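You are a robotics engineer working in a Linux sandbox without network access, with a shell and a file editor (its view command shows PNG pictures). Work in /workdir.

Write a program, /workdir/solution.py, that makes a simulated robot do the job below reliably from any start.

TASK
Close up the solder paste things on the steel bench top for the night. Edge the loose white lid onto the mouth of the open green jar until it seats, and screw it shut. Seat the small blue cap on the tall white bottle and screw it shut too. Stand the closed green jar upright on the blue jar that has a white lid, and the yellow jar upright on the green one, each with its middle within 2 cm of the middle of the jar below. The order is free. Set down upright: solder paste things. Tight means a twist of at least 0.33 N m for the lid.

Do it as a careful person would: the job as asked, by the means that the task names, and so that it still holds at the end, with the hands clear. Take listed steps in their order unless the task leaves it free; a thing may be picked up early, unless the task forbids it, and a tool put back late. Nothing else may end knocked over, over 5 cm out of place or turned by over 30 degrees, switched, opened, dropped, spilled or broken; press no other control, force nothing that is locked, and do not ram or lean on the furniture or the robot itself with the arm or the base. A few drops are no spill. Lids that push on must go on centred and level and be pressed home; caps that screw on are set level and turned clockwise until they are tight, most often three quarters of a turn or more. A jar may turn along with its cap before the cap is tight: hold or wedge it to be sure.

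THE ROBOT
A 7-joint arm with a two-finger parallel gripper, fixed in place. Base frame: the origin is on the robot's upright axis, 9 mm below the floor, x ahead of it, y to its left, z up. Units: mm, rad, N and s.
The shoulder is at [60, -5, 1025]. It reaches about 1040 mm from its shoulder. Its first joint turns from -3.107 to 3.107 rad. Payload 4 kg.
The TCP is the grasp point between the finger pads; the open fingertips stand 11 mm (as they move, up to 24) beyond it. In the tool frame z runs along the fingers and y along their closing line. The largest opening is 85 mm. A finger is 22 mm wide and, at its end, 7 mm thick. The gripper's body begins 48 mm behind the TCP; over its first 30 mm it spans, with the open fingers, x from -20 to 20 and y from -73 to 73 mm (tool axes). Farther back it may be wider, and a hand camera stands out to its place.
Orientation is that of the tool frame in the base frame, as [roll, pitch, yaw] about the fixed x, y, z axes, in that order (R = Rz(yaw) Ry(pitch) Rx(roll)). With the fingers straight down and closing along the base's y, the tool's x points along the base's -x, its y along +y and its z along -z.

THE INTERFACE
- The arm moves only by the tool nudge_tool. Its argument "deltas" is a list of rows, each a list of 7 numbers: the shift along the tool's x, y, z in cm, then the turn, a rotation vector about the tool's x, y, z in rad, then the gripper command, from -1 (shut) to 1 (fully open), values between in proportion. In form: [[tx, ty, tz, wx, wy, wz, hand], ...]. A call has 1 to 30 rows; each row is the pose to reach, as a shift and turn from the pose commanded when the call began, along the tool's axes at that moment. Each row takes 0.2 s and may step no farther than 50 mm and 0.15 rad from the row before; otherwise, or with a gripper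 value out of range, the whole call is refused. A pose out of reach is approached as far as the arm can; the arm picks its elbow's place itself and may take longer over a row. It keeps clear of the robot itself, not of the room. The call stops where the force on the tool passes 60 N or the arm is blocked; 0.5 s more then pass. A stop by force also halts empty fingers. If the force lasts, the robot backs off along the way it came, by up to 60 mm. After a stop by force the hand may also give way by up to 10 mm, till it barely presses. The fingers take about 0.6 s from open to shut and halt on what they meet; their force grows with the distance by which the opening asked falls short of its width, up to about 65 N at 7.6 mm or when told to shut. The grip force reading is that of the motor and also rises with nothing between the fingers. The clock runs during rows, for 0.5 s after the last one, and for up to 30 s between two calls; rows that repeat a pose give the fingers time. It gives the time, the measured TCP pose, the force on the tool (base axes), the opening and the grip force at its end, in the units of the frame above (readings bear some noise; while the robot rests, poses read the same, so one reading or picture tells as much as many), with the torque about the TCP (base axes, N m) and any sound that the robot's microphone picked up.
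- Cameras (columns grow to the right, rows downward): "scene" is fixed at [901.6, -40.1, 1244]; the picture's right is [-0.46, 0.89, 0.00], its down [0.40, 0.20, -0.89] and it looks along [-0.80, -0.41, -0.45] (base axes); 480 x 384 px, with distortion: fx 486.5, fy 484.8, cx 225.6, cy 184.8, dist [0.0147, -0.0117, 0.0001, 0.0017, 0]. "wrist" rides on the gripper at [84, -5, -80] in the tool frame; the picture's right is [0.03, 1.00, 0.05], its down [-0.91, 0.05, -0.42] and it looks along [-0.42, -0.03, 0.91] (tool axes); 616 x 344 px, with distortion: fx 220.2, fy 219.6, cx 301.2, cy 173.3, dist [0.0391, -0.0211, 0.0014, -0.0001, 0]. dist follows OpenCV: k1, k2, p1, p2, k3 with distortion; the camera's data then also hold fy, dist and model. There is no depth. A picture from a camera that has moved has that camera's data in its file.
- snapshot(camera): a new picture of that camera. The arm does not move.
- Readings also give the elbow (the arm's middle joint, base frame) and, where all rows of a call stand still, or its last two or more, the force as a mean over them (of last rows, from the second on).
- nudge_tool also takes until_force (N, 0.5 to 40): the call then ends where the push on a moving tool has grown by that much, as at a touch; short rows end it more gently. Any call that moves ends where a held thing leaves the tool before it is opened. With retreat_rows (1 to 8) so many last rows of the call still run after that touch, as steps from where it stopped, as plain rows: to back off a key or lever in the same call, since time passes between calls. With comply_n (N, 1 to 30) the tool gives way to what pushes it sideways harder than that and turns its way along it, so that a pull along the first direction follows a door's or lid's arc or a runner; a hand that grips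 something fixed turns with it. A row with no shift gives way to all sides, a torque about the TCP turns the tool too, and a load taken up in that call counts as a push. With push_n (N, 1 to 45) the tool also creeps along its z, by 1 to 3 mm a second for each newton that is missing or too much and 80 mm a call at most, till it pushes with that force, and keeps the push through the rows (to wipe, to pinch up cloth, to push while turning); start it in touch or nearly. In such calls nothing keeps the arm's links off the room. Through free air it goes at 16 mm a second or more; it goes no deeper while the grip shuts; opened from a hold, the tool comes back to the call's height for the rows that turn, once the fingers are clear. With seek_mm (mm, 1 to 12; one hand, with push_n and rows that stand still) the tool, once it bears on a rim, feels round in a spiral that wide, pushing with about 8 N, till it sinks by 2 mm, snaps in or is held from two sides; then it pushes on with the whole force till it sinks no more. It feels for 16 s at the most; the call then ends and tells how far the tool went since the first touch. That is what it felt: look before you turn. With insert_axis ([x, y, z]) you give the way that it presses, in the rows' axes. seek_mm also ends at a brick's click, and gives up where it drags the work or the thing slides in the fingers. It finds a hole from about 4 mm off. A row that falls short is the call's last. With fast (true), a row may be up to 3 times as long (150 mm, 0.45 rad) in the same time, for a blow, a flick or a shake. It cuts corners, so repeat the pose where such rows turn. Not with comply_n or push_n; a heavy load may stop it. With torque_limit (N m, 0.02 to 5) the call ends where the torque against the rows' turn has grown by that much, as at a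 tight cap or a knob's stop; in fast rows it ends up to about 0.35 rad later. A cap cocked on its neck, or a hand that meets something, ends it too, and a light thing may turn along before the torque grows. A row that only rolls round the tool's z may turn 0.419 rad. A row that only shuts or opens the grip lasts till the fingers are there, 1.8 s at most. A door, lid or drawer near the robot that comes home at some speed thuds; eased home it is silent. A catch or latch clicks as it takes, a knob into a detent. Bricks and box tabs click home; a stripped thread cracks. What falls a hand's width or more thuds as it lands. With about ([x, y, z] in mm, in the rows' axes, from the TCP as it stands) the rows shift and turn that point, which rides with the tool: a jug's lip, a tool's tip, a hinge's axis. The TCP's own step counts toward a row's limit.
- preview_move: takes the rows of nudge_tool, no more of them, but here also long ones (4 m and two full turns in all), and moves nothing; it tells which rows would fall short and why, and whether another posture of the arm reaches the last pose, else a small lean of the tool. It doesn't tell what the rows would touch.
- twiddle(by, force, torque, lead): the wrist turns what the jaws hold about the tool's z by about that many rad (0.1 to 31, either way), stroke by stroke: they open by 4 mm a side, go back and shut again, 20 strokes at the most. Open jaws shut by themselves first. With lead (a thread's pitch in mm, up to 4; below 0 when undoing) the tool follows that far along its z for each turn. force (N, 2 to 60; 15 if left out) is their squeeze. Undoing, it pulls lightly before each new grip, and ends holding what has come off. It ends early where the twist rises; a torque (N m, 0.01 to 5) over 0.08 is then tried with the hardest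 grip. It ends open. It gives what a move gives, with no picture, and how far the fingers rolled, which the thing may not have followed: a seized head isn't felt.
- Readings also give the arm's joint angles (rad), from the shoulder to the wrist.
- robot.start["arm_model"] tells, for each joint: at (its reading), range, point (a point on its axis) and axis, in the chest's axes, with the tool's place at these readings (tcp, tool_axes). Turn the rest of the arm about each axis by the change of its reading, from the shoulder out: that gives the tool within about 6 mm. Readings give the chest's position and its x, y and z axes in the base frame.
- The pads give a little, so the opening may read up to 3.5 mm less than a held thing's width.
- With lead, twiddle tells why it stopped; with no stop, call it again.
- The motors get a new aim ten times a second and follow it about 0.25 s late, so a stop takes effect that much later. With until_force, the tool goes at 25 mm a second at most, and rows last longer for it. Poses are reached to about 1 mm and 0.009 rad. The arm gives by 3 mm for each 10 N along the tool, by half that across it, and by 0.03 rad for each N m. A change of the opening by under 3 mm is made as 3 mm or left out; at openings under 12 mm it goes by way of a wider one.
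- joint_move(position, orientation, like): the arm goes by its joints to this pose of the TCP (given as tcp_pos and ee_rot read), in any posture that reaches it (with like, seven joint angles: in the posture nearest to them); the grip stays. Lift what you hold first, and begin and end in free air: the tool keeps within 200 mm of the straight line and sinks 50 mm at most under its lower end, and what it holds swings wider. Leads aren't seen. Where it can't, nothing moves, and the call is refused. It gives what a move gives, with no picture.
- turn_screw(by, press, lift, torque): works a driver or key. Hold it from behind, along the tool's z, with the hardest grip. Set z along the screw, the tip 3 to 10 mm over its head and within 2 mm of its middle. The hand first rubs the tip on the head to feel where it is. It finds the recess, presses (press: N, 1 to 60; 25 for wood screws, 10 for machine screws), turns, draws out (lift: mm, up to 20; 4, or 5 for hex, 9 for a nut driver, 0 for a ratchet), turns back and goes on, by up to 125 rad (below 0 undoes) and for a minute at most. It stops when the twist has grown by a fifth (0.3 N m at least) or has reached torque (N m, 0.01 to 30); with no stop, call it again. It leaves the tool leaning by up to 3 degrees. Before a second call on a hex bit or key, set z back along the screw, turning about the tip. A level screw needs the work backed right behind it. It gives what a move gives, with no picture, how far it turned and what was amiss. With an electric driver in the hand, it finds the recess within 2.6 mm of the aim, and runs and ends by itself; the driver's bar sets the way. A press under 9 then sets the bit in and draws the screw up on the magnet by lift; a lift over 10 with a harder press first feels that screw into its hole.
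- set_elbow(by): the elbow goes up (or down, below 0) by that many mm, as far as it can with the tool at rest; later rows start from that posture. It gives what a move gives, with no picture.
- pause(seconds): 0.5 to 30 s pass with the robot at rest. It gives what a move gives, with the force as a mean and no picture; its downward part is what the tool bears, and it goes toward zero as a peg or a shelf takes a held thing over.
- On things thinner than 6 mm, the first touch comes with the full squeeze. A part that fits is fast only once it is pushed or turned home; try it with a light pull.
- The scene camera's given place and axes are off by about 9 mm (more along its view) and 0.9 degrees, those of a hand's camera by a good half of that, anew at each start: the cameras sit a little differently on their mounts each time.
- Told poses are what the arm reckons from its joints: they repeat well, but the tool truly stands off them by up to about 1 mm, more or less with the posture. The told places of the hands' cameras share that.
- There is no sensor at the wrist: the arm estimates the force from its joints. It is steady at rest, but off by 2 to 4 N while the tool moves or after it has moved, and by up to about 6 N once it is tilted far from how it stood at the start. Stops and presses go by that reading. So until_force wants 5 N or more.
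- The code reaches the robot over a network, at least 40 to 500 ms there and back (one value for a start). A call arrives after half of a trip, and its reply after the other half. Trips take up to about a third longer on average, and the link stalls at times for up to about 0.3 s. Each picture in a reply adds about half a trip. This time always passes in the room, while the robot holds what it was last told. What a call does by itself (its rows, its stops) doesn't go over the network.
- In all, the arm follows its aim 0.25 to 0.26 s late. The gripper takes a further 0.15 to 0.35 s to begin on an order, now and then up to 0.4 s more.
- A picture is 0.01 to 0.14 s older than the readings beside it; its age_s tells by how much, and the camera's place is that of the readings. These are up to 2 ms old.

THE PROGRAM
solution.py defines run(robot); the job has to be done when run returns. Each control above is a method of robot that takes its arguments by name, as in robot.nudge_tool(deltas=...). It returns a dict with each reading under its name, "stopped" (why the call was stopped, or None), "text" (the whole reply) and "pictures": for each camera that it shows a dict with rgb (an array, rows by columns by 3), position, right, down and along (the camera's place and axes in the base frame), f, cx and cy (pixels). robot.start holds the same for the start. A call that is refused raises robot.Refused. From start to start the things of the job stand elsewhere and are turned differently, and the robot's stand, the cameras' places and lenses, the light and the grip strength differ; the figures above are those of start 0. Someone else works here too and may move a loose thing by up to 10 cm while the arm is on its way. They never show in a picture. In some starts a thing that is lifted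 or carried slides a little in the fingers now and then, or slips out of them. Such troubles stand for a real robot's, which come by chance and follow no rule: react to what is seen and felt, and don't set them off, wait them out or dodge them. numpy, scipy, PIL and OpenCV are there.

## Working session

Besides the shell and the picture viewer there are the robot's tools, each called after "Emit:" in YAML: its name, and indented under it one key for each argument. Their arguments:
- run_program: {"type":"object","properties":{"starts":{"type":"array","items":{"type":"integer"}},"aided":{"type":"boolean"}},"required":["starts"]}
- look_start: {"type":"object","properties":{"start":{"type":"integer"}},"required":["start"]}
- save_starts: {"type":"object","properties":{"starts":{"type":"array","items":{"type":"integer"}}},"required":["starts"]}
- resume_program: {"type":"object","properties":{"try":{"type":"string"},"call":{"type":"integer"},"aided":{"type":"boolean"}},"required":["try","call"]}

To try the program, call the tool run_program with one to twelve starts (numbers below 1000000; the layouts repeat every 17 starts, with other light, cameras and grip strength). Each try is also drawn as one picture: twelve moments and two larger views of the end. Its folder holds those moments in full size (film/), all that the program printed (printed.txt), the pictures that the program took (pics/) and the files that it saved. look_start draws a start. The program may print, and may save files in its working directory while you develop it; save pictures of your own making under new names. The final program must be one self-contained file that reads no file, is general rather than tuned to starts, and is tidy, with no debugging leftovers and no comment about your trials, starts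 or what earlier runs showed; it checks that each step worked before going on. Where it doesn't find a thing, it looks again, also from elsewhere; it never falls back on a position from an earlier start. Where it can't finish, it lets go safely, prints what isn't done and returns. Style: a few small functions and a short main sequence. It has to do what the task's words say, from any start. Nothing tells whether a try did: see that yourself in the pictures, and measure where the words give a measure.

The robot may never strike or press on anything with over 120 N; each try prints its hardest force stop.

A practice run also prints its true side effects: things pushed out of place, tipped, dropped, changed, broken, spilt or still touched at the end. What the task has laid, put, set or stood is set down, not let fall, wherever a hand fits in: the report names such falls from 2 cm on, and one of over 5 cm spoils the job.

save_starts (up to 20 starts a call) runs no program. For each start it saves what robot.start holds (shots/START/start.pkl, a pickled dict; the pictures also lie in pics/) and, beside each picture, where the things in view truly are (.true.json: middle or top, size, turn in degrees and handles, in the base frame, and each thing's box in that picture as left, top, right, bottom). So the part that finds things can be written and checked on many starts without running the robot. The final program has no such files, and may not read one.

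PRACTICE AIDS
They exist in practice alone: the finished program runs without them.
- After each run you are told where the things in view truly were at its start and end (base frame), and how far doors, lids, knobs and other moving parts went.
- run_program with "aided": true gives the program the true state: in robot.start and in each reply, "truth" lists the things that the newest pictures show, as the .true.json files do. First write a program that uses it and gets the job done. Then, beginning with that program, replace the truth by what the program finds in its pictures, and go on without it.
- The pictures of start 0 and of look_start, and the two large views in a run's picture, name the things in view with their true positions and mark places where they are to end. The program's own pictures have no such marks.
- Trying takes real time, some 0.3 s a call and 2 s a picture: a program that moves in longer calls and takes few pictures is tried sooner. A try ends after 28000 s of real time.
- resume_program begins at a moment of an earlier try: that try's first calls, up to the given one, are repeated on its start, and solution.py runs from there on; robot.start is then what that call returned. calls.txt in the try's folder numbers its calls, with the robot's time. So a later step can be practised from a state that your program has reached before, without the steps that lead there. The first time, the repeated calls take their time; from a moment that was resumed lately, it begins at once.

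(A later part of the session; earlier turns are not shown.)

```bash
        poses = np.vstack([fan(thing.top + height * UP, YAWS[2:-2]) for height in (135, 175, 215)])
        poses = shifted(poses, -self.camera - self.mount[:3])
        cost = self.risk(poses, self.reading['grip_width']) + poses[:, 2] + 10 * abs(poses[:, 3] - self.pose[3])
        self.travel(poses[cost.argmin()])
        self.rest()
        return self.look()

    def locate(self, thing):
        """Bring the thing's place up to date, looking all over the bench if it has gone."""
        for sweeps_left in (2, 1, 0):
            for _ in range(3):
                view = self.look_down_on(thing)
                top = pinpoint(view, thing)
                if top is None or not shows_colour([view], top, thing.scale, *thing.colours[0]):
                    break
                thing.foot[:2] = top[:2]
                if distance(top, view.eye) < 8:
                    return
            if sweeps_left:
                self.find_all(self.sweep())
        raise DeadEnd(f'the {thing.name} was not found standing within reach')


# ---------------------------------------------------------------- handling

class Worker(Scout):
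    """The arm at work."""

    def best_hold(self, thing, foot, lean):
        """Cost and pose of the best way to hold the thing while it stands at foot."""
        poses = fan(foot + thing.grip_height * UP, lean=lean)
        way_in = (poses, shifted(poses, -(thing.grip_depth + 20) * UP))
        cost = sum(self.risk(stage, 2 * thing.waist + 20, thing) for stage in way_in)
        cost += 3 * abs(YAWS - self.pose[3]) + 10 * np.cos(YAWS) + 50 * abs(lean)
        return cost.min(), poses[cost.argmin()]

    def best_stroke(self, vessel, foot, closure):
        """Cost and first pose of the best stroke for screwing the closure on the vessel at foot."""
        poses = fan(foot + (vessel.height - SEAT_DEPTH[closure.name] * vessel.scale + closure.grip_height) * UP)
        cost = self.risk(poses, 2 * closure.waist + 20, vessel, closure) + 10 * (1 + np.cos(YAWS))
        cost += 100 * overreach(raised(poses, 30))
        count = round(STROKE / (YAWS[1] - YAWS[0]))
        worst = np.lib.stride_tricks.sliding_window_view(cost, count + 1).max(1)
        return worst.min(), poses[worst.argmin() + count]

    def free_spot(self, thing, closure=None):
        """A near place with room for the thing and for closing it, amid the things' places and so on the bench."""
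        mixes = np.random.default_rng(0).dirichlet([.5] * len(self.homes), 300) @ self.homes
        spots = np.r_[thing.foot[:2], self.bench] + np.linspace(0, 1, 300)[:, None] * (mixes - thing.foot) * (1 - UP)
        columns = self.obstacles(thing)
        gaps = (distance(spots[:, None], columns) - columns[:, 3]).min(1) - thing.girth
        cost = (40 - gaps).clip(0) ** 2 + .1 * distance(spots, thing.foot)
        for i, spot in enumerate(spots):
            cost[i] += (self.best_stroke(thing, spot, closure) if closure
                        else self.best_hold(thing, spot, self.hold[5]))[0]
        return spots[cost.argmin()]

    def pick(self, thing, destination, leans=LEANS):
        """Take the thing gently, with a lean that suits both its place and its destination."""
        self.locate(thing)
        ends = (thing.foot, destination)
        lean = min(leans, key=lambda lean: sum(self.best_hold(thing, foot, lean)[0] for foot in ends))
        pose = self.best_hold(thing, thing.foot, lean)[1]
        above = shifted(pose, -(thing.grip_depth + 20) * UP)
        self.grip(2 * thing.waist + 20)
        self.travel(above)
        self.settle(above)
        if thing.foot[2] < self.bench + 5 and pinpoint(self.look(), thing, 3) is None:
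            raise Trouble(f'the {thing.name} is not under the hand')
        if self.move(pose, until_force=8):
            raise Trouble(f'the hand met something on its way to the {thing.name}')
        self.settle(pose)
        self.grip(2 * thing.waist - 3)
        self.held, self.hold = thing, pose
        self.check_grip()
        self.move(shifted(pose, -25 * UP))
        self.check_grip()

    def lower(self, pose, clearance):
        """Lower the load toward the pose till it bears; returns how far above its place it then is."""
        self.travel(raised(pose, clearance))
        self.settle(raised(pose, clearance))
        touched = self.move(raised(pose, -22), until_force=8)
        self.check_grip()
        if not touched:
            raise Trouble(f'there is nothing under the {self.held.name}')
        top = self.pose[:3] + (self.held.height - self.held.grip_height) * UP
        return self.pose[2] - pose[2] + rim_rise(self.look(), top, self.held.radius)

    def set_down(self, foot):
        """Stand the load at foot, and let go once it bears there."""
        pose = self.best_hold(self.held, foot, self.hold[5])[1]
        if self.lower(pose, 25) > 8 and self.pose[2] > pose[2] + 5:
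            raise Trouble(f'something is in the way of the {self.held.name}')
        self.held.foot = np.array(foot)
        self.let_go()

    def let_go(self):
        """Open the fingers and draw them clear."""
        depth, self.held = self.held.grip_depth if self.held else 40, None
        self.grip(self.reading['grip_width'] + 20)
        self.move(shifted(self.pose, -(depth + 22) * UP))
        self.grip(85)

    def seat(self, vessel):
        """Edge the held closure about on the vessel's mouth till it sinks on; returns the pose there."""
        self.locate(vessel)
        depth = SEAT_DEPTH[self.held.name] * vessel.scale
        pose, clearance = self.best_stroke(vessel, vessel.foot, self.held)[1], depth + 15
        for offset in (0 * UP, *(1.5 * CIRCLE[::8]), *(3 * CIRCLE[2::4])):
            if self.lower(shifted(pose, offset), clearance) < depth / 2:
                return np.r_[self.pose[:2], pose[2:]]
            clearance = self.pose[2] - pose[2] + 5
        raise Trouble(f'the {self.held.name} did not seat')

    def turn_back(self, seated):
        """Ease off, open the fingers, and turn the hand back to where the closure seated."""
        self.press(8)
        pose = np.r_[self.pose[:2], seated[2:]]
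        self.grip(2 * self.held.waist + 14)
        self.move(raised(pose, 4))
        self.settle(pose)

    def clamp(self, push):
        """Grip the closure hard, and push its vessel onto the bench so that it stands the twist."""
        self.grip(0)
        self.check_grip()
        self.press(push)

    def stroke(self, turn):
        """Turn the closure under a light push; returns how far it sank."""
        self.clamp(22)
        level = self.pose[2]
        self.nudge(np.outer(np.arange(1, 9) / 8, [0, 0, 0, 0, 0, turn]), push_n=22, torque_limit=.6)
        return level - self.pose[2]

    def tighten(self, push):
        """Turn the closure on under this push till the vessel turns along; returns the twist that takes."""
        idle, level, torques = np.mean([self.rest()['torque'][2] for _ in range(5)]), self.pose[2], []
        self.clamp(min(push, 45))
        for turn in (0, 0, .14, .14, .14, .03, .03, .03, .03):
            sink = np.clip((push - self.reading['force'][2]) / 3, -2, 3 * (self.pose[2] > level - 3))
            self.nudge([[0, 0, sink, 0, 0, turn]])
            torques.append(self.reading['torque'][2])
        return np.mean(torques[-5:]) - idle

    def screw(self, seated):
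        """Screw the held closure down from the pose where it seated; returns the twist reached."""
        sunk, twist = 0, 0
        for _ in range(3):
            self.turn_back(seated)
            sunk += self.stroke(STROKE)
        if sunk < 1:
            self.stroke(-STROKE)
            raise Trouble(f'the {self.held.name} did not take the thread')
        for push, enough in [(38, TIGHT + .22)] + [(55, TIGHT + .05)] * 4:
            self.turn_back(seated)
            twist = max(twist, self.tighten(push))
            if twist > enough:
                break
            if twist < TIGHT / 2:
                self.turn_back(seated)
                self.stroke(STROKE)
        self.press(8)
        return twist


# ---------------------------------------------------------------- the job

def take_stock(worker):
    """Find the bench's height, the things and the furniture."""
    views = worker.sweep()
    heights = np.arange(.88, 1.13, .0125) * NOMINAL_BENCH
    worker.identify(views, max(heights, key=lambda z: search(views, Thing('yellow jar', z), [])[0]))
    jar = worker.things[1]
    worker.calibrate(jar, views)
    worker.identify(views, jar.top[2] / (1 + SHAPES[jar.name][0] / NOMINAL_BENCH))


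def close(worker, vessel, closure):
    """Screw the closure on the vessel, after moving the vessel if the hand has no room there."""
    if closure.foot[2] < worker.bench + 5:
        worker.locate(vessel)
        if worker.best_stroke(vessel, vessel.foot, closure)[0] > 150:
            spot = worker.free_spot(vessel, closure)
            worker.pick(vessel, spot)
            worker.set_down(spot)
    worker.pick(closure, vessel.top, leans=[0])
    twist = worker.screw(worker.seat(vessel))
    vessel.foot[:2] = worker.pose[:2]
    vessel.become(CLOSED[vessel.name])
    worker.things.remove(closure)
    worker.let_go()
    print(f'The {closure.name} is screwed on with about {twist:.2f} N m.')
    if twist < TIGHT:
        print(f'Not done: getting the {closure.name} tight.')


def stack(worker, upper, lower):
    """Stand one jar on another; from then on the two count as one thing."""
    worker.pick(upper, lower.top)
    worker.locate(lower)
    worker.set_down(lower.top)
    worker.locate(upper)
    offset = distance(upper.top, lower.top)
    if offset > 10:
        raise Trouble(f'the {upper.name} stands {offset:.0f} mm off the middle')
    worker.things.remove(lower)
    upper.foot[2], upper.height = worker.bench, upper.height + lower.height
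    print(f'The {upper.name} stands on the {lower.name}, {offset:.0f} mm off its middle.')


def free_hand(worker):
    """Put down whatever is held: on a free spot if one can be reached, else on what is below."""
    for _ in range(3):
        if not worker.held:
            break
        spot = worker.free_spot(worker.held)
        try:
            worker.move(raised(worker.pose, 30))
            return worker.set_down(spot)
        except Trouble:
            worker.columns = np.vstack([worker.columns, [*spot, 40]])
    if worker.held:
        worker.move(raised(worker.pose, worker.bench - worker.pose[2]), until_force=8)
    worker.let_go()


def attempt(worker, step, *things):
    """Do a step, freeing the hand and starting over after trouble; says whether it got done."""
    for count in range(7):
        try:
            if things and count in (3, 5):
                worker.find_all(worker.sweep())
            step(worker, *things)
            return True
        except (Trouble, worker.robot.Refused) as trouble:
            print(f'Trouble: {trouble}.')
            free_hand(worker)
            if isinstance(trouble, DeadEnd):
                break
    return False


def run(robot):
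    worker = Worker(robot)
    capped = closed = on_blue = on_green = False
    if attempt(worker, take_stock):
        yellow, blue, green, bottle, cap, lid = worker.things
        capped = attempt(worker, close, bottle, cap)
        closed = attempt(worker, close, green, lid)
        on_blue = closed and attempt(worker, stack, green, blue)
        on_green = on_blue and attempt(worker, stack, yellow, green)
    worker.move(raised(worker.pose, 50))
    for job, done in (('capping the bottle', capped), ('closing the green jar', closed),
                      ('standing the green jar on the blue one', on_blue),
                      ('standing the yellow jar on the green one', on_green)):
        if not done:
            print(f'Not done: {job}.')
E
python3 - <<'E'
w=open('/workdir/dev/wrap.py').read()
i=w.index("_spy('pinpoint'"); j=w.index("_run = run")
w=w[:i]+'''_spy('pinpoint', lambda r, v, t, *a: 'fit_mount' in _where() or log('   pinpoint', t.name, t.top, None if r is None else r - t.top, '' if r is None else _true(r)))
_spy('fit_mount', lambda r, *a: (_W.__setitem__('mount', r[0]), log('   mount', r[0][:3], r[0][3:] * 1000, r[1])))
_spy('search', lambda r, v, t, *a: r[0] and log('   search', t.name, '%.2f' % r[0], r[1], _true(r[1] + t.height * UP)))
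_spy('furniture', lambda r, v, t, b: _W.update(columns=r, bench=b))
_spy('rim_rise', lambda r, v, top, *a: log('   rim_rise', r, _true(top + r * UP)))
def _spym(name):
    f = getattr(Worker, name)
    def g(s, *a, **k):
        r = f(s, *a, **k); log('   RES', name, [x for x in a if np.isscalar(x)], np.round(r, 2)); return r
    setattr(Worker, name, g)
for _n in ('lower', 'stroke', 'tighten', 'free_spot', 'feel_top'): _spym(_n)
'''+w[j:]
w=w.replace("columns=_W.get('columns'))","columns=_W.get('columns'), mount=_W.get('mount'), bench=_W.get('bench'))")
w=w.replace("'q7 %.2f' % r['joint angles'][6],","'q7 %.2f' % r['joint angles'][6], 'ez %.0f' % r['elbow'][2],")
open('/workdir/dev/wrap.py','w').write(w)
E
grep -h "pick>grip" runs/016_start{19,20,21,23,30}/log.txt | awk '$17>5 || $19>5' | cut -d' ' -f2,4-6,15-21 | awk '{print}' | head -30
cat > dev/t_v3.py <<'E'
import sys; sys.path.insert(0,'dev')
from t_off import *
R={}
for st in (28,20,21,30,27,19,32,23,17,25,12,22):
    D=pickle.load(open(f'dev/close_{st}.pkl','rb')); b=D['bench']
    for p in D['pics']:
        g=p['reading']['grasp_force']
        kind='nadir' if 'look_down_on' in p['tag'] else 'hover' if p['tag'].endswith('pick>look') and g<5 else 'held' if g>10 and p['tag'].endswith(('seat>look','set_down>look')) else None
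        if not kind: continue
        pose=pose_of(p); v=View(p,pose,D['mount'])
        T=[t for t in p['truth'] if t['name'] in('lid','solder paste jar','alcohol bottle') and distance(np.array(t['centre']),v.eye if kind=='nadir' else pose)<(15 if kind=='nadir' else 3) and t['tilt']<5]
        if not T: continue
        t=max(T,key=lambda t:t['foot_top_z'][1]); true=np.r_[t['centre'][:2],t['foot_top_z'][1]]
        if t['name']=='solder paste jar' and p['truth'].index(t)>0: true[2]+=3.5; name='lid'
        else: name='bottle' if t['name'][0]=='a' else 'open jar' if t['name']!='lid' else 'cap' if t['size'][2]>18 else 'lid'
        th=Thing(name,b); th.foot=true-th.height*UP
        if kind=='held': e=rim_rise(v,np.r_[pose[:2],true[2]],th.radius)
        else:
            if kind=='hover':
                th.foot=th.foot+[40,30,0]; R.setdefault('false',[]).append(pinpoint(v,th,3) is not None); th.foot=true-th.height*UP
                r=pinpoint(v,th); R.setdefault(name+' wide',[]).append(99 if r is None else distance(r,true))
            r=pinpoint(v,th,18 if kind=='nadir' else 3); e=99 if r is None else distance(r,true)
        R.setdefault(name+' '+kind,[]).append(e)
for k in sorted(R): a=np.sort(np.array(R[k],float)); print(k,len(a),'mean %.2f'%a.mean(),a[:2],a[-4:])
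E
time python3 dev/t_v3.py
```

```text
close>pick>grip 451.9 -485.2 1023.3 Tz 0.01 w 49.9 g 0.0 q7
close>pick>grip 428.0 -566.8 965.8 Tz 0.07 w 32.4 g 52.7 q7
close>pick>grip 471.9 -208.5 849.8 Tz 0.02 w 58.5 g 0.1 q7
close>pick>grip 386.7 -215.7 792.4 Tz -0.05 w 38.2 g 52.4 q7
close>pick>grip 554.4 -200.2 842.7 Tz 0.0 w 74.1 g 0.0 q7
close>pick>grip 509.7 -271.8 790.4 Tz -0.15 w 53.4 g 52.8 q7
stack>pick>grip 333.6 -328.0 901.0 Tz 0.05 w 73.3 g 0.0 q7
stack>pick>grip 412.8 -298.3 848.0 Tz -0.04 w 53.8 g 52.5 q7
stack>pick>grip 591.4 69.4 900.9 Tz 0.03 w 73.3 g 0.2 q7
stack>pick>grip 670.2 38.0 848.1 Tz -0.02 w 53.8 g 51.8 q7
close>pick>grip 419.0 -255.3 887.9 Tz 0.18 w 61.2 g 0.1 q7
close>pick>grip 356.3 -314.0 842.9 Tz 0.08 w 40.9 g 57.9 q7
close>pick>grip 441.5 -230.5 888.6 Tz 0.1 w 61.2 g 0.1 q7
close>pick>grip 389.4 -300.4 843.0 Tz 0.12 w 40.9 g 57.1 q7
close>pick>grip 580.8 -363.5 939.9 Tz -0.15 w 68.4 g 0.1 q7
close>pick>grip 550.3 -442.4 899.6 Tz 0.07 w 50.7 g 57.8 q7
close>pick>grip 427.8 -454.1 881.0 Tz 0.03 w 77.1 g 0.1 q7
close>pick>grip 469.8 -378.1 840.4 Tz -0.1 w 57.6 g 57.6 q7
stack>pick>grip 605.9 -214.0 943.0 Tz 0.08 w 76.8 g 0.1 q7
stack>pick>grip 561.9 -289.9 902.2 Tz -0.08 w 57.2 g 57.1 q7
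stack>pick>grip 722.7 -16.4 942.7 Tz 0.0 w 77.1 g 0.2 q7
stack>pick>grip 645.9 -56.8 902.0 Tz 0.02 w 56.8 g 57.1 q7
close>pick>grip 226.6 -399.6 814.7 Tz -0.11 w 57.2 g 0.1 q7
close>pick>grip 150.0 -414.4 760.7 Tz -0.12 w 36.9 g 95.0 q7
close>pick>grip 311.1 -520.2 939.7 Tz 0.07 w 64.0 g 0.0 q7
close>pick>grip 344.0 -590.1 811.6 Tz 0.12 w 45.5 g 93.8 q7
close>pick>grip 111.3 -539.6 806.3 Tz 0.05 w 72.0 g 0.1 q7
close>pick>grip 184.1 -553.6 757.8 Tz 0.09 w 51.5 g 93.1 q7
stack>pick>grip 218.7 -533.0 863.5 Tz -0.09 w 71.2 g 0.1 q7
stack>pick>grip 293.4 -525.0 813.7 Tz 0.0 w 51.2 g 92.6 q7
bottle held 8 mean 2.88 [-24.  -1.] [ 1.  1. 22. 24.]
bottle nadir 19 mean 0.65 [0.  0.4] [1.13 1.2  1.26 1.26]
cap held 40 mean -0.25 [-2. -2.] [1. 1. 2. 2.]
cap hover 19 mean 0.74 [0.4 0.4] [0.89 1.2  1.2  1.44]
cap nadir 21 mean 0.61 [0.  0.4] [0.8  0.89 0.89 1.13]
cap wide 19 mean 0.74 [0.4 0.4] [0.89 1.2  1.2  1.44]
false 52 mean 0.00 [0. 0.] [0. 0. 0. 0.]
lid held 62 mean -2.21 [-24. -23.] [ 2. 19. 20. 22.]
lid hover 32 mean 0.74 [0. 0.] [1.26 1.44 1.44 2.26]
lid nadir 100 mean 0.47 [0. 0.] [1.26 1.44 1.44 1.44]
lid wide 32 mean 0.74 [0. 0.] [1.26 1.44 1.44 2.26]
open jar held 16 mean 0.12 [-1. -1.] [1. 1. 1. 2.]
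open jar hover 1 mean 0.40 [0.4] [0.4]
open jar nadir 29 mean 0.85 [0. 0.] [1.44 1.65 1.7  2.26]
open jar wide 1 mean 0.40 [0.4] [0.4]
real	2m44.520s
user	2m41.441s
sys	0m1.183s
```

```bash
cd /workdir; wc -l dev/sol.py; sed -n 1,340p dev/sol.py
```

```text
750 dev/sol.py
"""Cap the bottle, close the green jar, and stack the green and yellow jars on the blue one.

A pose is (x, y, z, yaw, tilt, lean). At zero angles the fingers point down and the camera is on
the side away from the robot; tilt tips the hand sideways, lean tips it about the closing line.
"""
import itertools

import cv2
import numpy as np
from scipy.optimize import least_squares
from scipy.spatial import cKDTree
from scipy.spatial.transform import Rotation

SHOULDER = np.array([60., -5., 1025.])
UPPER_ARM, FOREARM, HAND_LENGTH, REACH = 421, 314, 310, 720
FINGERS_DOWN = Rotation.from_euler('x', np.pi)
FINGER = np.array([[13, 38, 14], [13, 53, 14], [-13, 38, 14], [22, 78, -40], [22, 35, -48], [-22, 10, -48]])
UP = np.array([0., 0., 1.])
CIRCLE = np.array([[np.cos(a), np.sin(a), 0] for a in np.arange(48) * np.pi / 24])
YAWS = np.linspace(-2.75, 2.75, 45)
LEANS = (0, .15, -.15, .3, -.3, .45, -.45)
NOMINAL_BENCH = 792     # all sizes scale with the bench's height
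MARGIN = 25             # room wanted around the hand
STROKE = 1.5            # turn between two grips on a lid or cap
TIGHT = .33

# Height, radius of the top, radius of the body, radius and depth of the grip, and the colours of
# some circles on the thing, as (radius, depth under the top, colour, percentage that shows it).
SHAPES = {
    'yellow jar': (75, 27.6, 33, 32.6, 40, [(18, 0, 'white', 75), (33, 22, 'yellow', 12)]),
    'blue jar': (75, 27.6, 33, 32.6, 40, [(18, 0, 'white', 75), (33, 22, 'blue', 12)]),
    'green jar': (75, 27.6, 33, 32.6, 40, [(18, 0, 'white', 75), (33, 22, 'green', 12)]),
    'open jar': (71.5, 23.5, 33, 24, 12, [(22, 6, 'green', 75)]),
    'bottle': (200, 15.5, 46, 16, 18, [(36, 45, 'white', 75), (18, 24, 'blue', 12)]),
    'capped bottle': (204, 19.8, 46, 19.8, 18, [(12, 0, 'blue', 75), (36, 49, 'white', 75)]),
    'cap': (21.8, 19.8, 20, 19.8, 18, [(12, 0, 'blue', 75)]),
    'lid': (14.8, 27.6, 28, 27.6, 11.5, [(18, 0, 'white', 75)]),
}
SEAT_DEPTH = {'lid': 8, 'cap': 15}
CLOSED = {'open jar': 'green jar', 'bottle': 'capped bottle'}


class Trouble(Exception):
    """A step did not work out, and may be tried again."""


class DeadEnd(Trouble):
    """Trying again will not help."""


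class Thing:
    """An upright round thing; foot is the middle of its underside."""

    def __init__(self, name, bench):
        self.scale, self.foot = bench / NOMINAL_BENCH, bench * UP
        self.become(name)

    def become(self, name):
        self.name, (*sizes, self.colours) = name, SHAPES[name]
        self.height, self.radius, self.girth, self.waist, self.grip_depth = self.scale * np.array(sizes)
        self.grip_height = self.height - self.grip_depth + fingertip(2 * self.waist)

    @property
    def top(self):
        return self.foot + self.height * UP


# ---------------------------------------------------------------- seeing

class View:
    """A wrist picture in logarithmic, white-balanced tones, and its projection."""

    def __init__(self, picture, pose, mount):
        self.picture, self.tool = picture, axes(pose)
        self.lens = np.array([[picture['f'], 0, picture['cx']], [0, picture['fy'], picture['cy']], [0, 0, 1]])
        rgb = np.float32(picture['rgb'])
        maps = cv2.initUndistortRectifyMap(self.lens, np.array(picture['dist']), None, self.lens,
                                           rgb.shape[1::-1], cv2.CV_32F)
        tone = np.log(cv2.remap(rgb, *maps, cv2.INTER_CUBIC, borderMode=cv2.BORDER_REPLICATE).clip(0) + 25)
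        self.tone = tone - np.median(tone - tone.mean(2, keepdims=True), (0, 1)) - np.median(tone)
        self.remount(mount)
        self.clear = np.ones(rgb.shape[:2], np.uint8)
        for side in (-1, 1):
            outline = self.pixel(pose[:3] + self.tool.apply(FINGER * [1, side, 1]))
            cv2.fillConvexPoly(self.clear, cv2.convexHull(np.int32(outline)), 0)

    def remount(self, mount):
        """Correct the camera's told place by a shift and a turn in the tool's axes."""
        turn = Rotation.from_rotvec(self.tool.apply(mount[3:]))
        self.eye = np.float32(self.picture['position'] + self.tool.apply(mount[:3]))
        self.matrix = np.float32(self.lens @ turn.apply([self.picture[k] for k in ('right', 'down', 'along')]))

    def pixel(self, points):
        ray = (points - self.eye) @ self.matrix.T
        return np.float32(ray[..., :2] / np.maximum(ray[..., 2:], .01))

    def sample(self, image, points):
        return cv2.remap(image, self.pixel(points), None, cv2.INTER_LINEAR)

    def rings(self, middle, reach, step, radii):
        """For each radius, how much of a circle shows around each place of a level grid about middle."""
        border = int(max(radii) / step) + 3
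        cells = round(reach / step) + border
        plane = self.matrix @ np.c_[[step, 0, 0], [0, step, 0], middle - self.eye - cells * step * (1 - UP)]
        warp = dict(M=plane, dsize=(2 * cells + 1,) * 2, flags=cv2.WARP_INVERSE_MAP | cv2.INTER_CUBIC)
        tone = cv2.warpPerspective(self.tone, borderMode=cv2.BORDER_REPLICATE, **warp)
        gx, gy = (cv2.Sobel(tone, -1, *order, scale=1 / 8) for order in ((1, 0), (0, 1)))
        xx, yy, xy = (cv2.transform(a, np.ones((1, 3))) for a in (gx * gx, gy * gy, gx * gy))
        contrast = cv2.dilate(xx + yy, None, iterations=int(1.7 / step)) + 4e-5 * step
        weight = cv2.warpPerspective(self.clear, **warp) / contrast
        y, x = step * (np.indices((2 * border + 1,) * 2) - border)
        kernels = [np.exp(2j * np.arctan2(y, x) - ((np.hypot(x, y) - r) / step) ** 2) for r in radii]
        scores = [(cv2.filter2D((xx - yy) * weight, -1, k.real) + cv2.filter2D(2 * xy * weight, -1, k.imag))
                  / abs(k).sum() for k in kernels]
        return np.float32(scores)[:, border:-border, border:-border]


def peak(scores, step):
    """The best score of a grid, its cell, and its offset from the grid's middle."""
    _, score, _, cell = cv2.minMaxLoc(scores)
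    return score, cell, step * np.r_[np.subtract(cell, len(scores) // 2), 0]


def strength(tone, colour):
    """How strongly each tone has the colour."""
    r, g, b = np.moveaxis(tone, -1, 0)
    return {'white': tone.min(-1) - 2 * np.ptp(tone, axis=-1) + .4, 'yellow': np.minimum(r, g) - b,
            'blue': np.minimum(b - r, 3 * (b - g)), 'green': np.minimum(g - r, 2 * (g - b))}[colour]


def shows_colour(views, top, scale, radius, depth, colour, share):
    """Whether a circle on a thing with this top has the colour in most views."""
    depths = depth + np.arange(-6, 7, 2) * (depth > 0)
    points = top + scale * (radius * CIRCLE - depths[:, None, None] * UP)
    strengths = []
    for view in views:
        in_view = view.sample(view.clear, points).all(0)
        if in_view.mean() > .6:
            around = strength(view.sample(view.tone, points[:, in_view]), colour).max(0)
            strengths.append(np.percentile(around, 100 - share))
    return bool(strengths) and np.median(strengths) > .07


def search(views, thing, others):
    """Score and foot of the likeliest place of the thing, at its height and clear of the others."""
    middle, step = np.r_[SHOULDER[:2], thing.top[2]], 2.5
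    scores = [cv2.dilate(view.rings(middle, 800, step, [thing.radius])[0], None) for view in views]
    scores = cv2.blur(np.sort(scores, axis=0)[-4:].mean(0), (3, 3))
    while scores.max() > .55:
        score, cell, offset = peak(scores, step)
        cv2.circle(scores, cell, 14, 0, -1)
        top = middle + offset
        if (all(distance(top, other.top) > other.girth + 10 for other in others)
                and all(shows_colour(views, top, thing.scale, *circle) for circle in thing.colours)):
            return score, top - thing.height * UP
    return 0, thing.foot


def pinpoint(view, thing, reach=18):
    """The middle of the thing's top rim, or None if that isn't within reach of where it is expected."""
    step = .4
    scores = view.rings(thing.top, reach, step, thing.radius + np.arange(-2.8, 3.3, step))
    _, (column, row), offset = peak((scores.clip(0) ** 4).sum(0), step)
    return thing.top + offset if scores[:, row, column].max() > .28 else None


def rim_rise(view, top, radius):
    """How far above top the rim of this radius is."""
    radii = radius + np.arange(-1, 1.1, .5)
    return max(range(-24, 25), key=lambda rise: view.rings(top + rise * UP, 1, .5, radii).max(0).mean())


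def edge_points(views):
    """Points in space on the edges that each view shares with the views before and after it."""
    features, found = [], []
    for view in views:
        soft = cv2.GaussianBlur(view.tone, (0, 0), 1.2)
        grey = soft.mean(2) + 5
        layers = [grey, 2 * (soft[..., 0] - soft[..., 1]), *np.gradient(4 * grey)]
        features.append(np.dstack(layers) * view.clear[..., None])
    depths = 1 / np.linspace(1 / 140, 1 / 900, 200, dtype=np.float32)
    for i in range(1, len(views) - 1):
        edges = cv2.Canny(*(np.int16(100 * features[i][..., k]) for k in (3, 2)), 6, 10, L2gradient=True)
        rows, columns = np.nonzero(edges * cv2.erode(views[i].clear, None, iterations=2))
        wanted = features[i][rows, columns, None]
        rays = np.float32(np.c_[columns, rows, np.ones(len(rows))]) @ np.linalg.inv(views[i].matrix).T
        points = views[i].eye + rays[:, None] * depths[:, None]
        misfit = sum(np.linalg.norm(views[j].sample(features[j], points) - wanted, axis=2) for j in (i - 1, i + 1))
        misfit /= .1 + np.linalg.norm(wanted[..., 2:], axis=2)
        best = misfit.argmin(1)
        rival = np.where(abs(np.arange(len(depths)) - best[:, None]) > 4, misfit, np.inf).min(1)
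        sure = misfit.min(1) < np.minimum(1, rival / 1.5)
        found.append(points[sure, best[sure]])
    return np.vstack(found)


def furniture(views, things, bench):
    """What stands on the bench besides the things, as columns (x, y, top, radius)."""
    points = edge_points(views)
    points = points[(points[:, 2] > bench + 15) & (distance(points, SHOULDER) < 900)]
    for thing in things:
        points = points[(distance(points, thing.top) > thing.girth + 18) | (points[:, 2] > thing.top[2] + 30)]
    points = points[cKDTree(points).query(points, 7)[0][:, -1] < 10]
    cells = np.unique(np.round(points[:, :2] / 8), axis=0) * 8
    around = cKDTree(points[:, :2]).query_ball_point(cells, 40)
    columns = [[*cell, points[near, 2].max(), 0] for cell, near in zip(cells, around) if len(near) > 25]
    return np.reshape(columns, (-1, 4))


def fit_mount(views, thing):
    """Fit the camera's error on its mount to views of a thing of known height; returns it and the misfits."""
    marks = [(view, pinpoint(view, thing)) for view in views]
    marks = [(view, view.pixel(top)) for view, top in marks if top is not None]
    usual = np.array([4, 4, 6, .008, .008, .008])

    def misfit(guess):
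        for view, _ in marks:
            view.remount(usual * guess[:6])
        top = thing.top + [*guess[6:], 0]
        return np.r_[np.ravel([view.pixel(top) - pixel for view, pixel in marks]), .2 * guess[:6]]

    def slope(guess):
        return np.array([misfit(guess + .1 * e) - misfit(guess - .1 * e) for e in np.eye(8)]).T / .2

    fit = least_squares(misfit, np.zeros(8), slope, loss='soft_l1', f_scale=.5)
    for view in views:
        view.remount(usual * fit.x[:6])
    return usual * fit.x[:6], np.abs(fit.fun[:-6]).reshape(-1, 2).max(1)


# ---------------------------------------------------------------- moving

def distance(a, b):
    """Distance seen from above."""
    return np.hypot(a[..., 0] - b[..., 0], a[..., 1] - b[..., 1])


def length(route):
    """Length of a way through poses, with turns counted at the camera's radius."""
    return np.linalg.norm(np.diff(route, axis=0) * [1, 1, 1, 100, 100, 100], axis=1).sum()


def bearing(point):
    return np.arctan2(point[..., 1] - SHOULDER[1], point[..., 0] - SHOULDER[0])


def axes(pose):
    angles = np.stack([bearing(pose) + pose[..., 3], pose[..., 4], pose[..., 5]], -1)
    return Rotation.from_euler('ZXY', angles) * FINGERS_DOWN


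def shifted(pose, shift):
    """The pose moved along the tool's own axes, without turning."""
    moved = np.array(pose, float)
    moved[..., :3] += axes(pose).apply(shift)
    moved[..., 3] -= bearing(moved) - bearing(pose)
    return moved


def raised(pose, height):
    return pose + np.r_[height * UP, 0, 0, 0]


def fan(place, yaws=YAWS, lean=0):
    """Poses at one place, turned all ways."""
    return np.array([[*place, yaw, 0, lean] for yaw in yaws])


def fingertip(width):
    """How far the fingertips stand beyond the TCP at this opening."""
    return np.interp(width, [0, 32, 60, 85], [24, 23, 19, 11])


def hand_discs(width):
    """The outline of the hand and its camera, as discs (x, y, z, radius) in the tool's axes."""
    discs = [(0, 0, -48, 45), (-40, 0, -95, 24), (80, 0, -60, 28), (0, 0, -200, 50), (0, 0, -280, 55)]
    for side in (-1, 1):
        discs += [(0, side * (width / 2 + 2), fingertip(width), 12), (0, side * (width / 2 + 14), -15, 18),
                  (62, side * 25, -150, 28)]
    return discs


def overreach(poses):
    """Roughly by how many mm the arm's length or its wrist's bend falls short of each pose."""
    along = axes(poses).apply(UP)
    wrist = poses[:, :3] - HAND_LENGTH * along - SHOULDER
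    span = np.linalg.norm(wrist, axis=1)
    sag = np.arccos(np.clip((span ** 2 + FOREARM ** 2 - UPPER_ARM ** 2) / (2 * span * FOREARM), -1, 1))
    bend = np.arccos((wrist * along).sum(1) / span) - sag
    return np.maximum(span - REACH, 200 * (bend - 2)).clip(0)


class Arm:
    """The robot's controls, in poses."""

    def __init__(self, robot):
        self.robot, self.reading, self.opening = robot, robot.start, 85

    @property
    def pose(self):
        place = np.array(self.reading['tcp_pos'], float)
        heading, tilt, lean = (Rotation.from_euler('xyz', self.reading['ee_rot']) * FINGERS_DOWN).as_euler('ZXY')
        return np.r_[place, (heading - bearing(place) + np.pi) % (2 * np.pi) - np.pi, tilt, lean]

    def nudge(self, rows, **options):
        """Run rows of shifts (mm) and turns in the tool's axes; returns why they stopped, if they did."""
        deltas = np.c_[np.multiply(rows, [.1, .1, .1, 1, 1, 1]), np.full(len(rows), self.opening / 42.5 - 1)]
        self.reading = self.robot.nudge_tool(deltas=deltas.tolist(), **options)
        return self.reading['stopped']

    def rest(self):
        self.reading = self.robot.pause(seconds=.5)
        return self.reading

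    def grip(self, opening):
        self.opening = min(opening, 85)
        self.nudge(np.zeros((1, 6)))

    def press(self, force):
        """Push down with this force, giving way to all sides."""
        self.nudge(np.zeros((8, 6)), push_n=force, comply_n=1)

    def move(self, goal, **options):
        """Go straight to the pose; returns why the arm stopped short, if it did."""
        for _ in range(4):
            start = self.pose
            count = int(np.linalg.norm((goal - start)[:3]) / 30 + abs(goal - start)[3:].sum() / .14) + 1
            path, into_tool = np.linspace(start, goal, count + 1)[1:31], axes(start).inv()
            rows = np.c_[into_tool.apply(path[:, :3] - start[:3]), (into_tool * axes(path)).as_rotvec()]
            if self.nudge(rows, **options) or count <= 30:
                break
        return self.reading['stopped']

    def settle(self, goal):
        """Correct what is left of the way to the pose."""
        for _ in range(3):
            if np.any(abs(self.pose - goal) > [.6, .6, 1, .03, .01, .01]):
                self.move(goal)
        if np.linalg.norm((self.pose - goal)[:3]) > 4:
            raise Trouble('the hand did not get to its place')
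```

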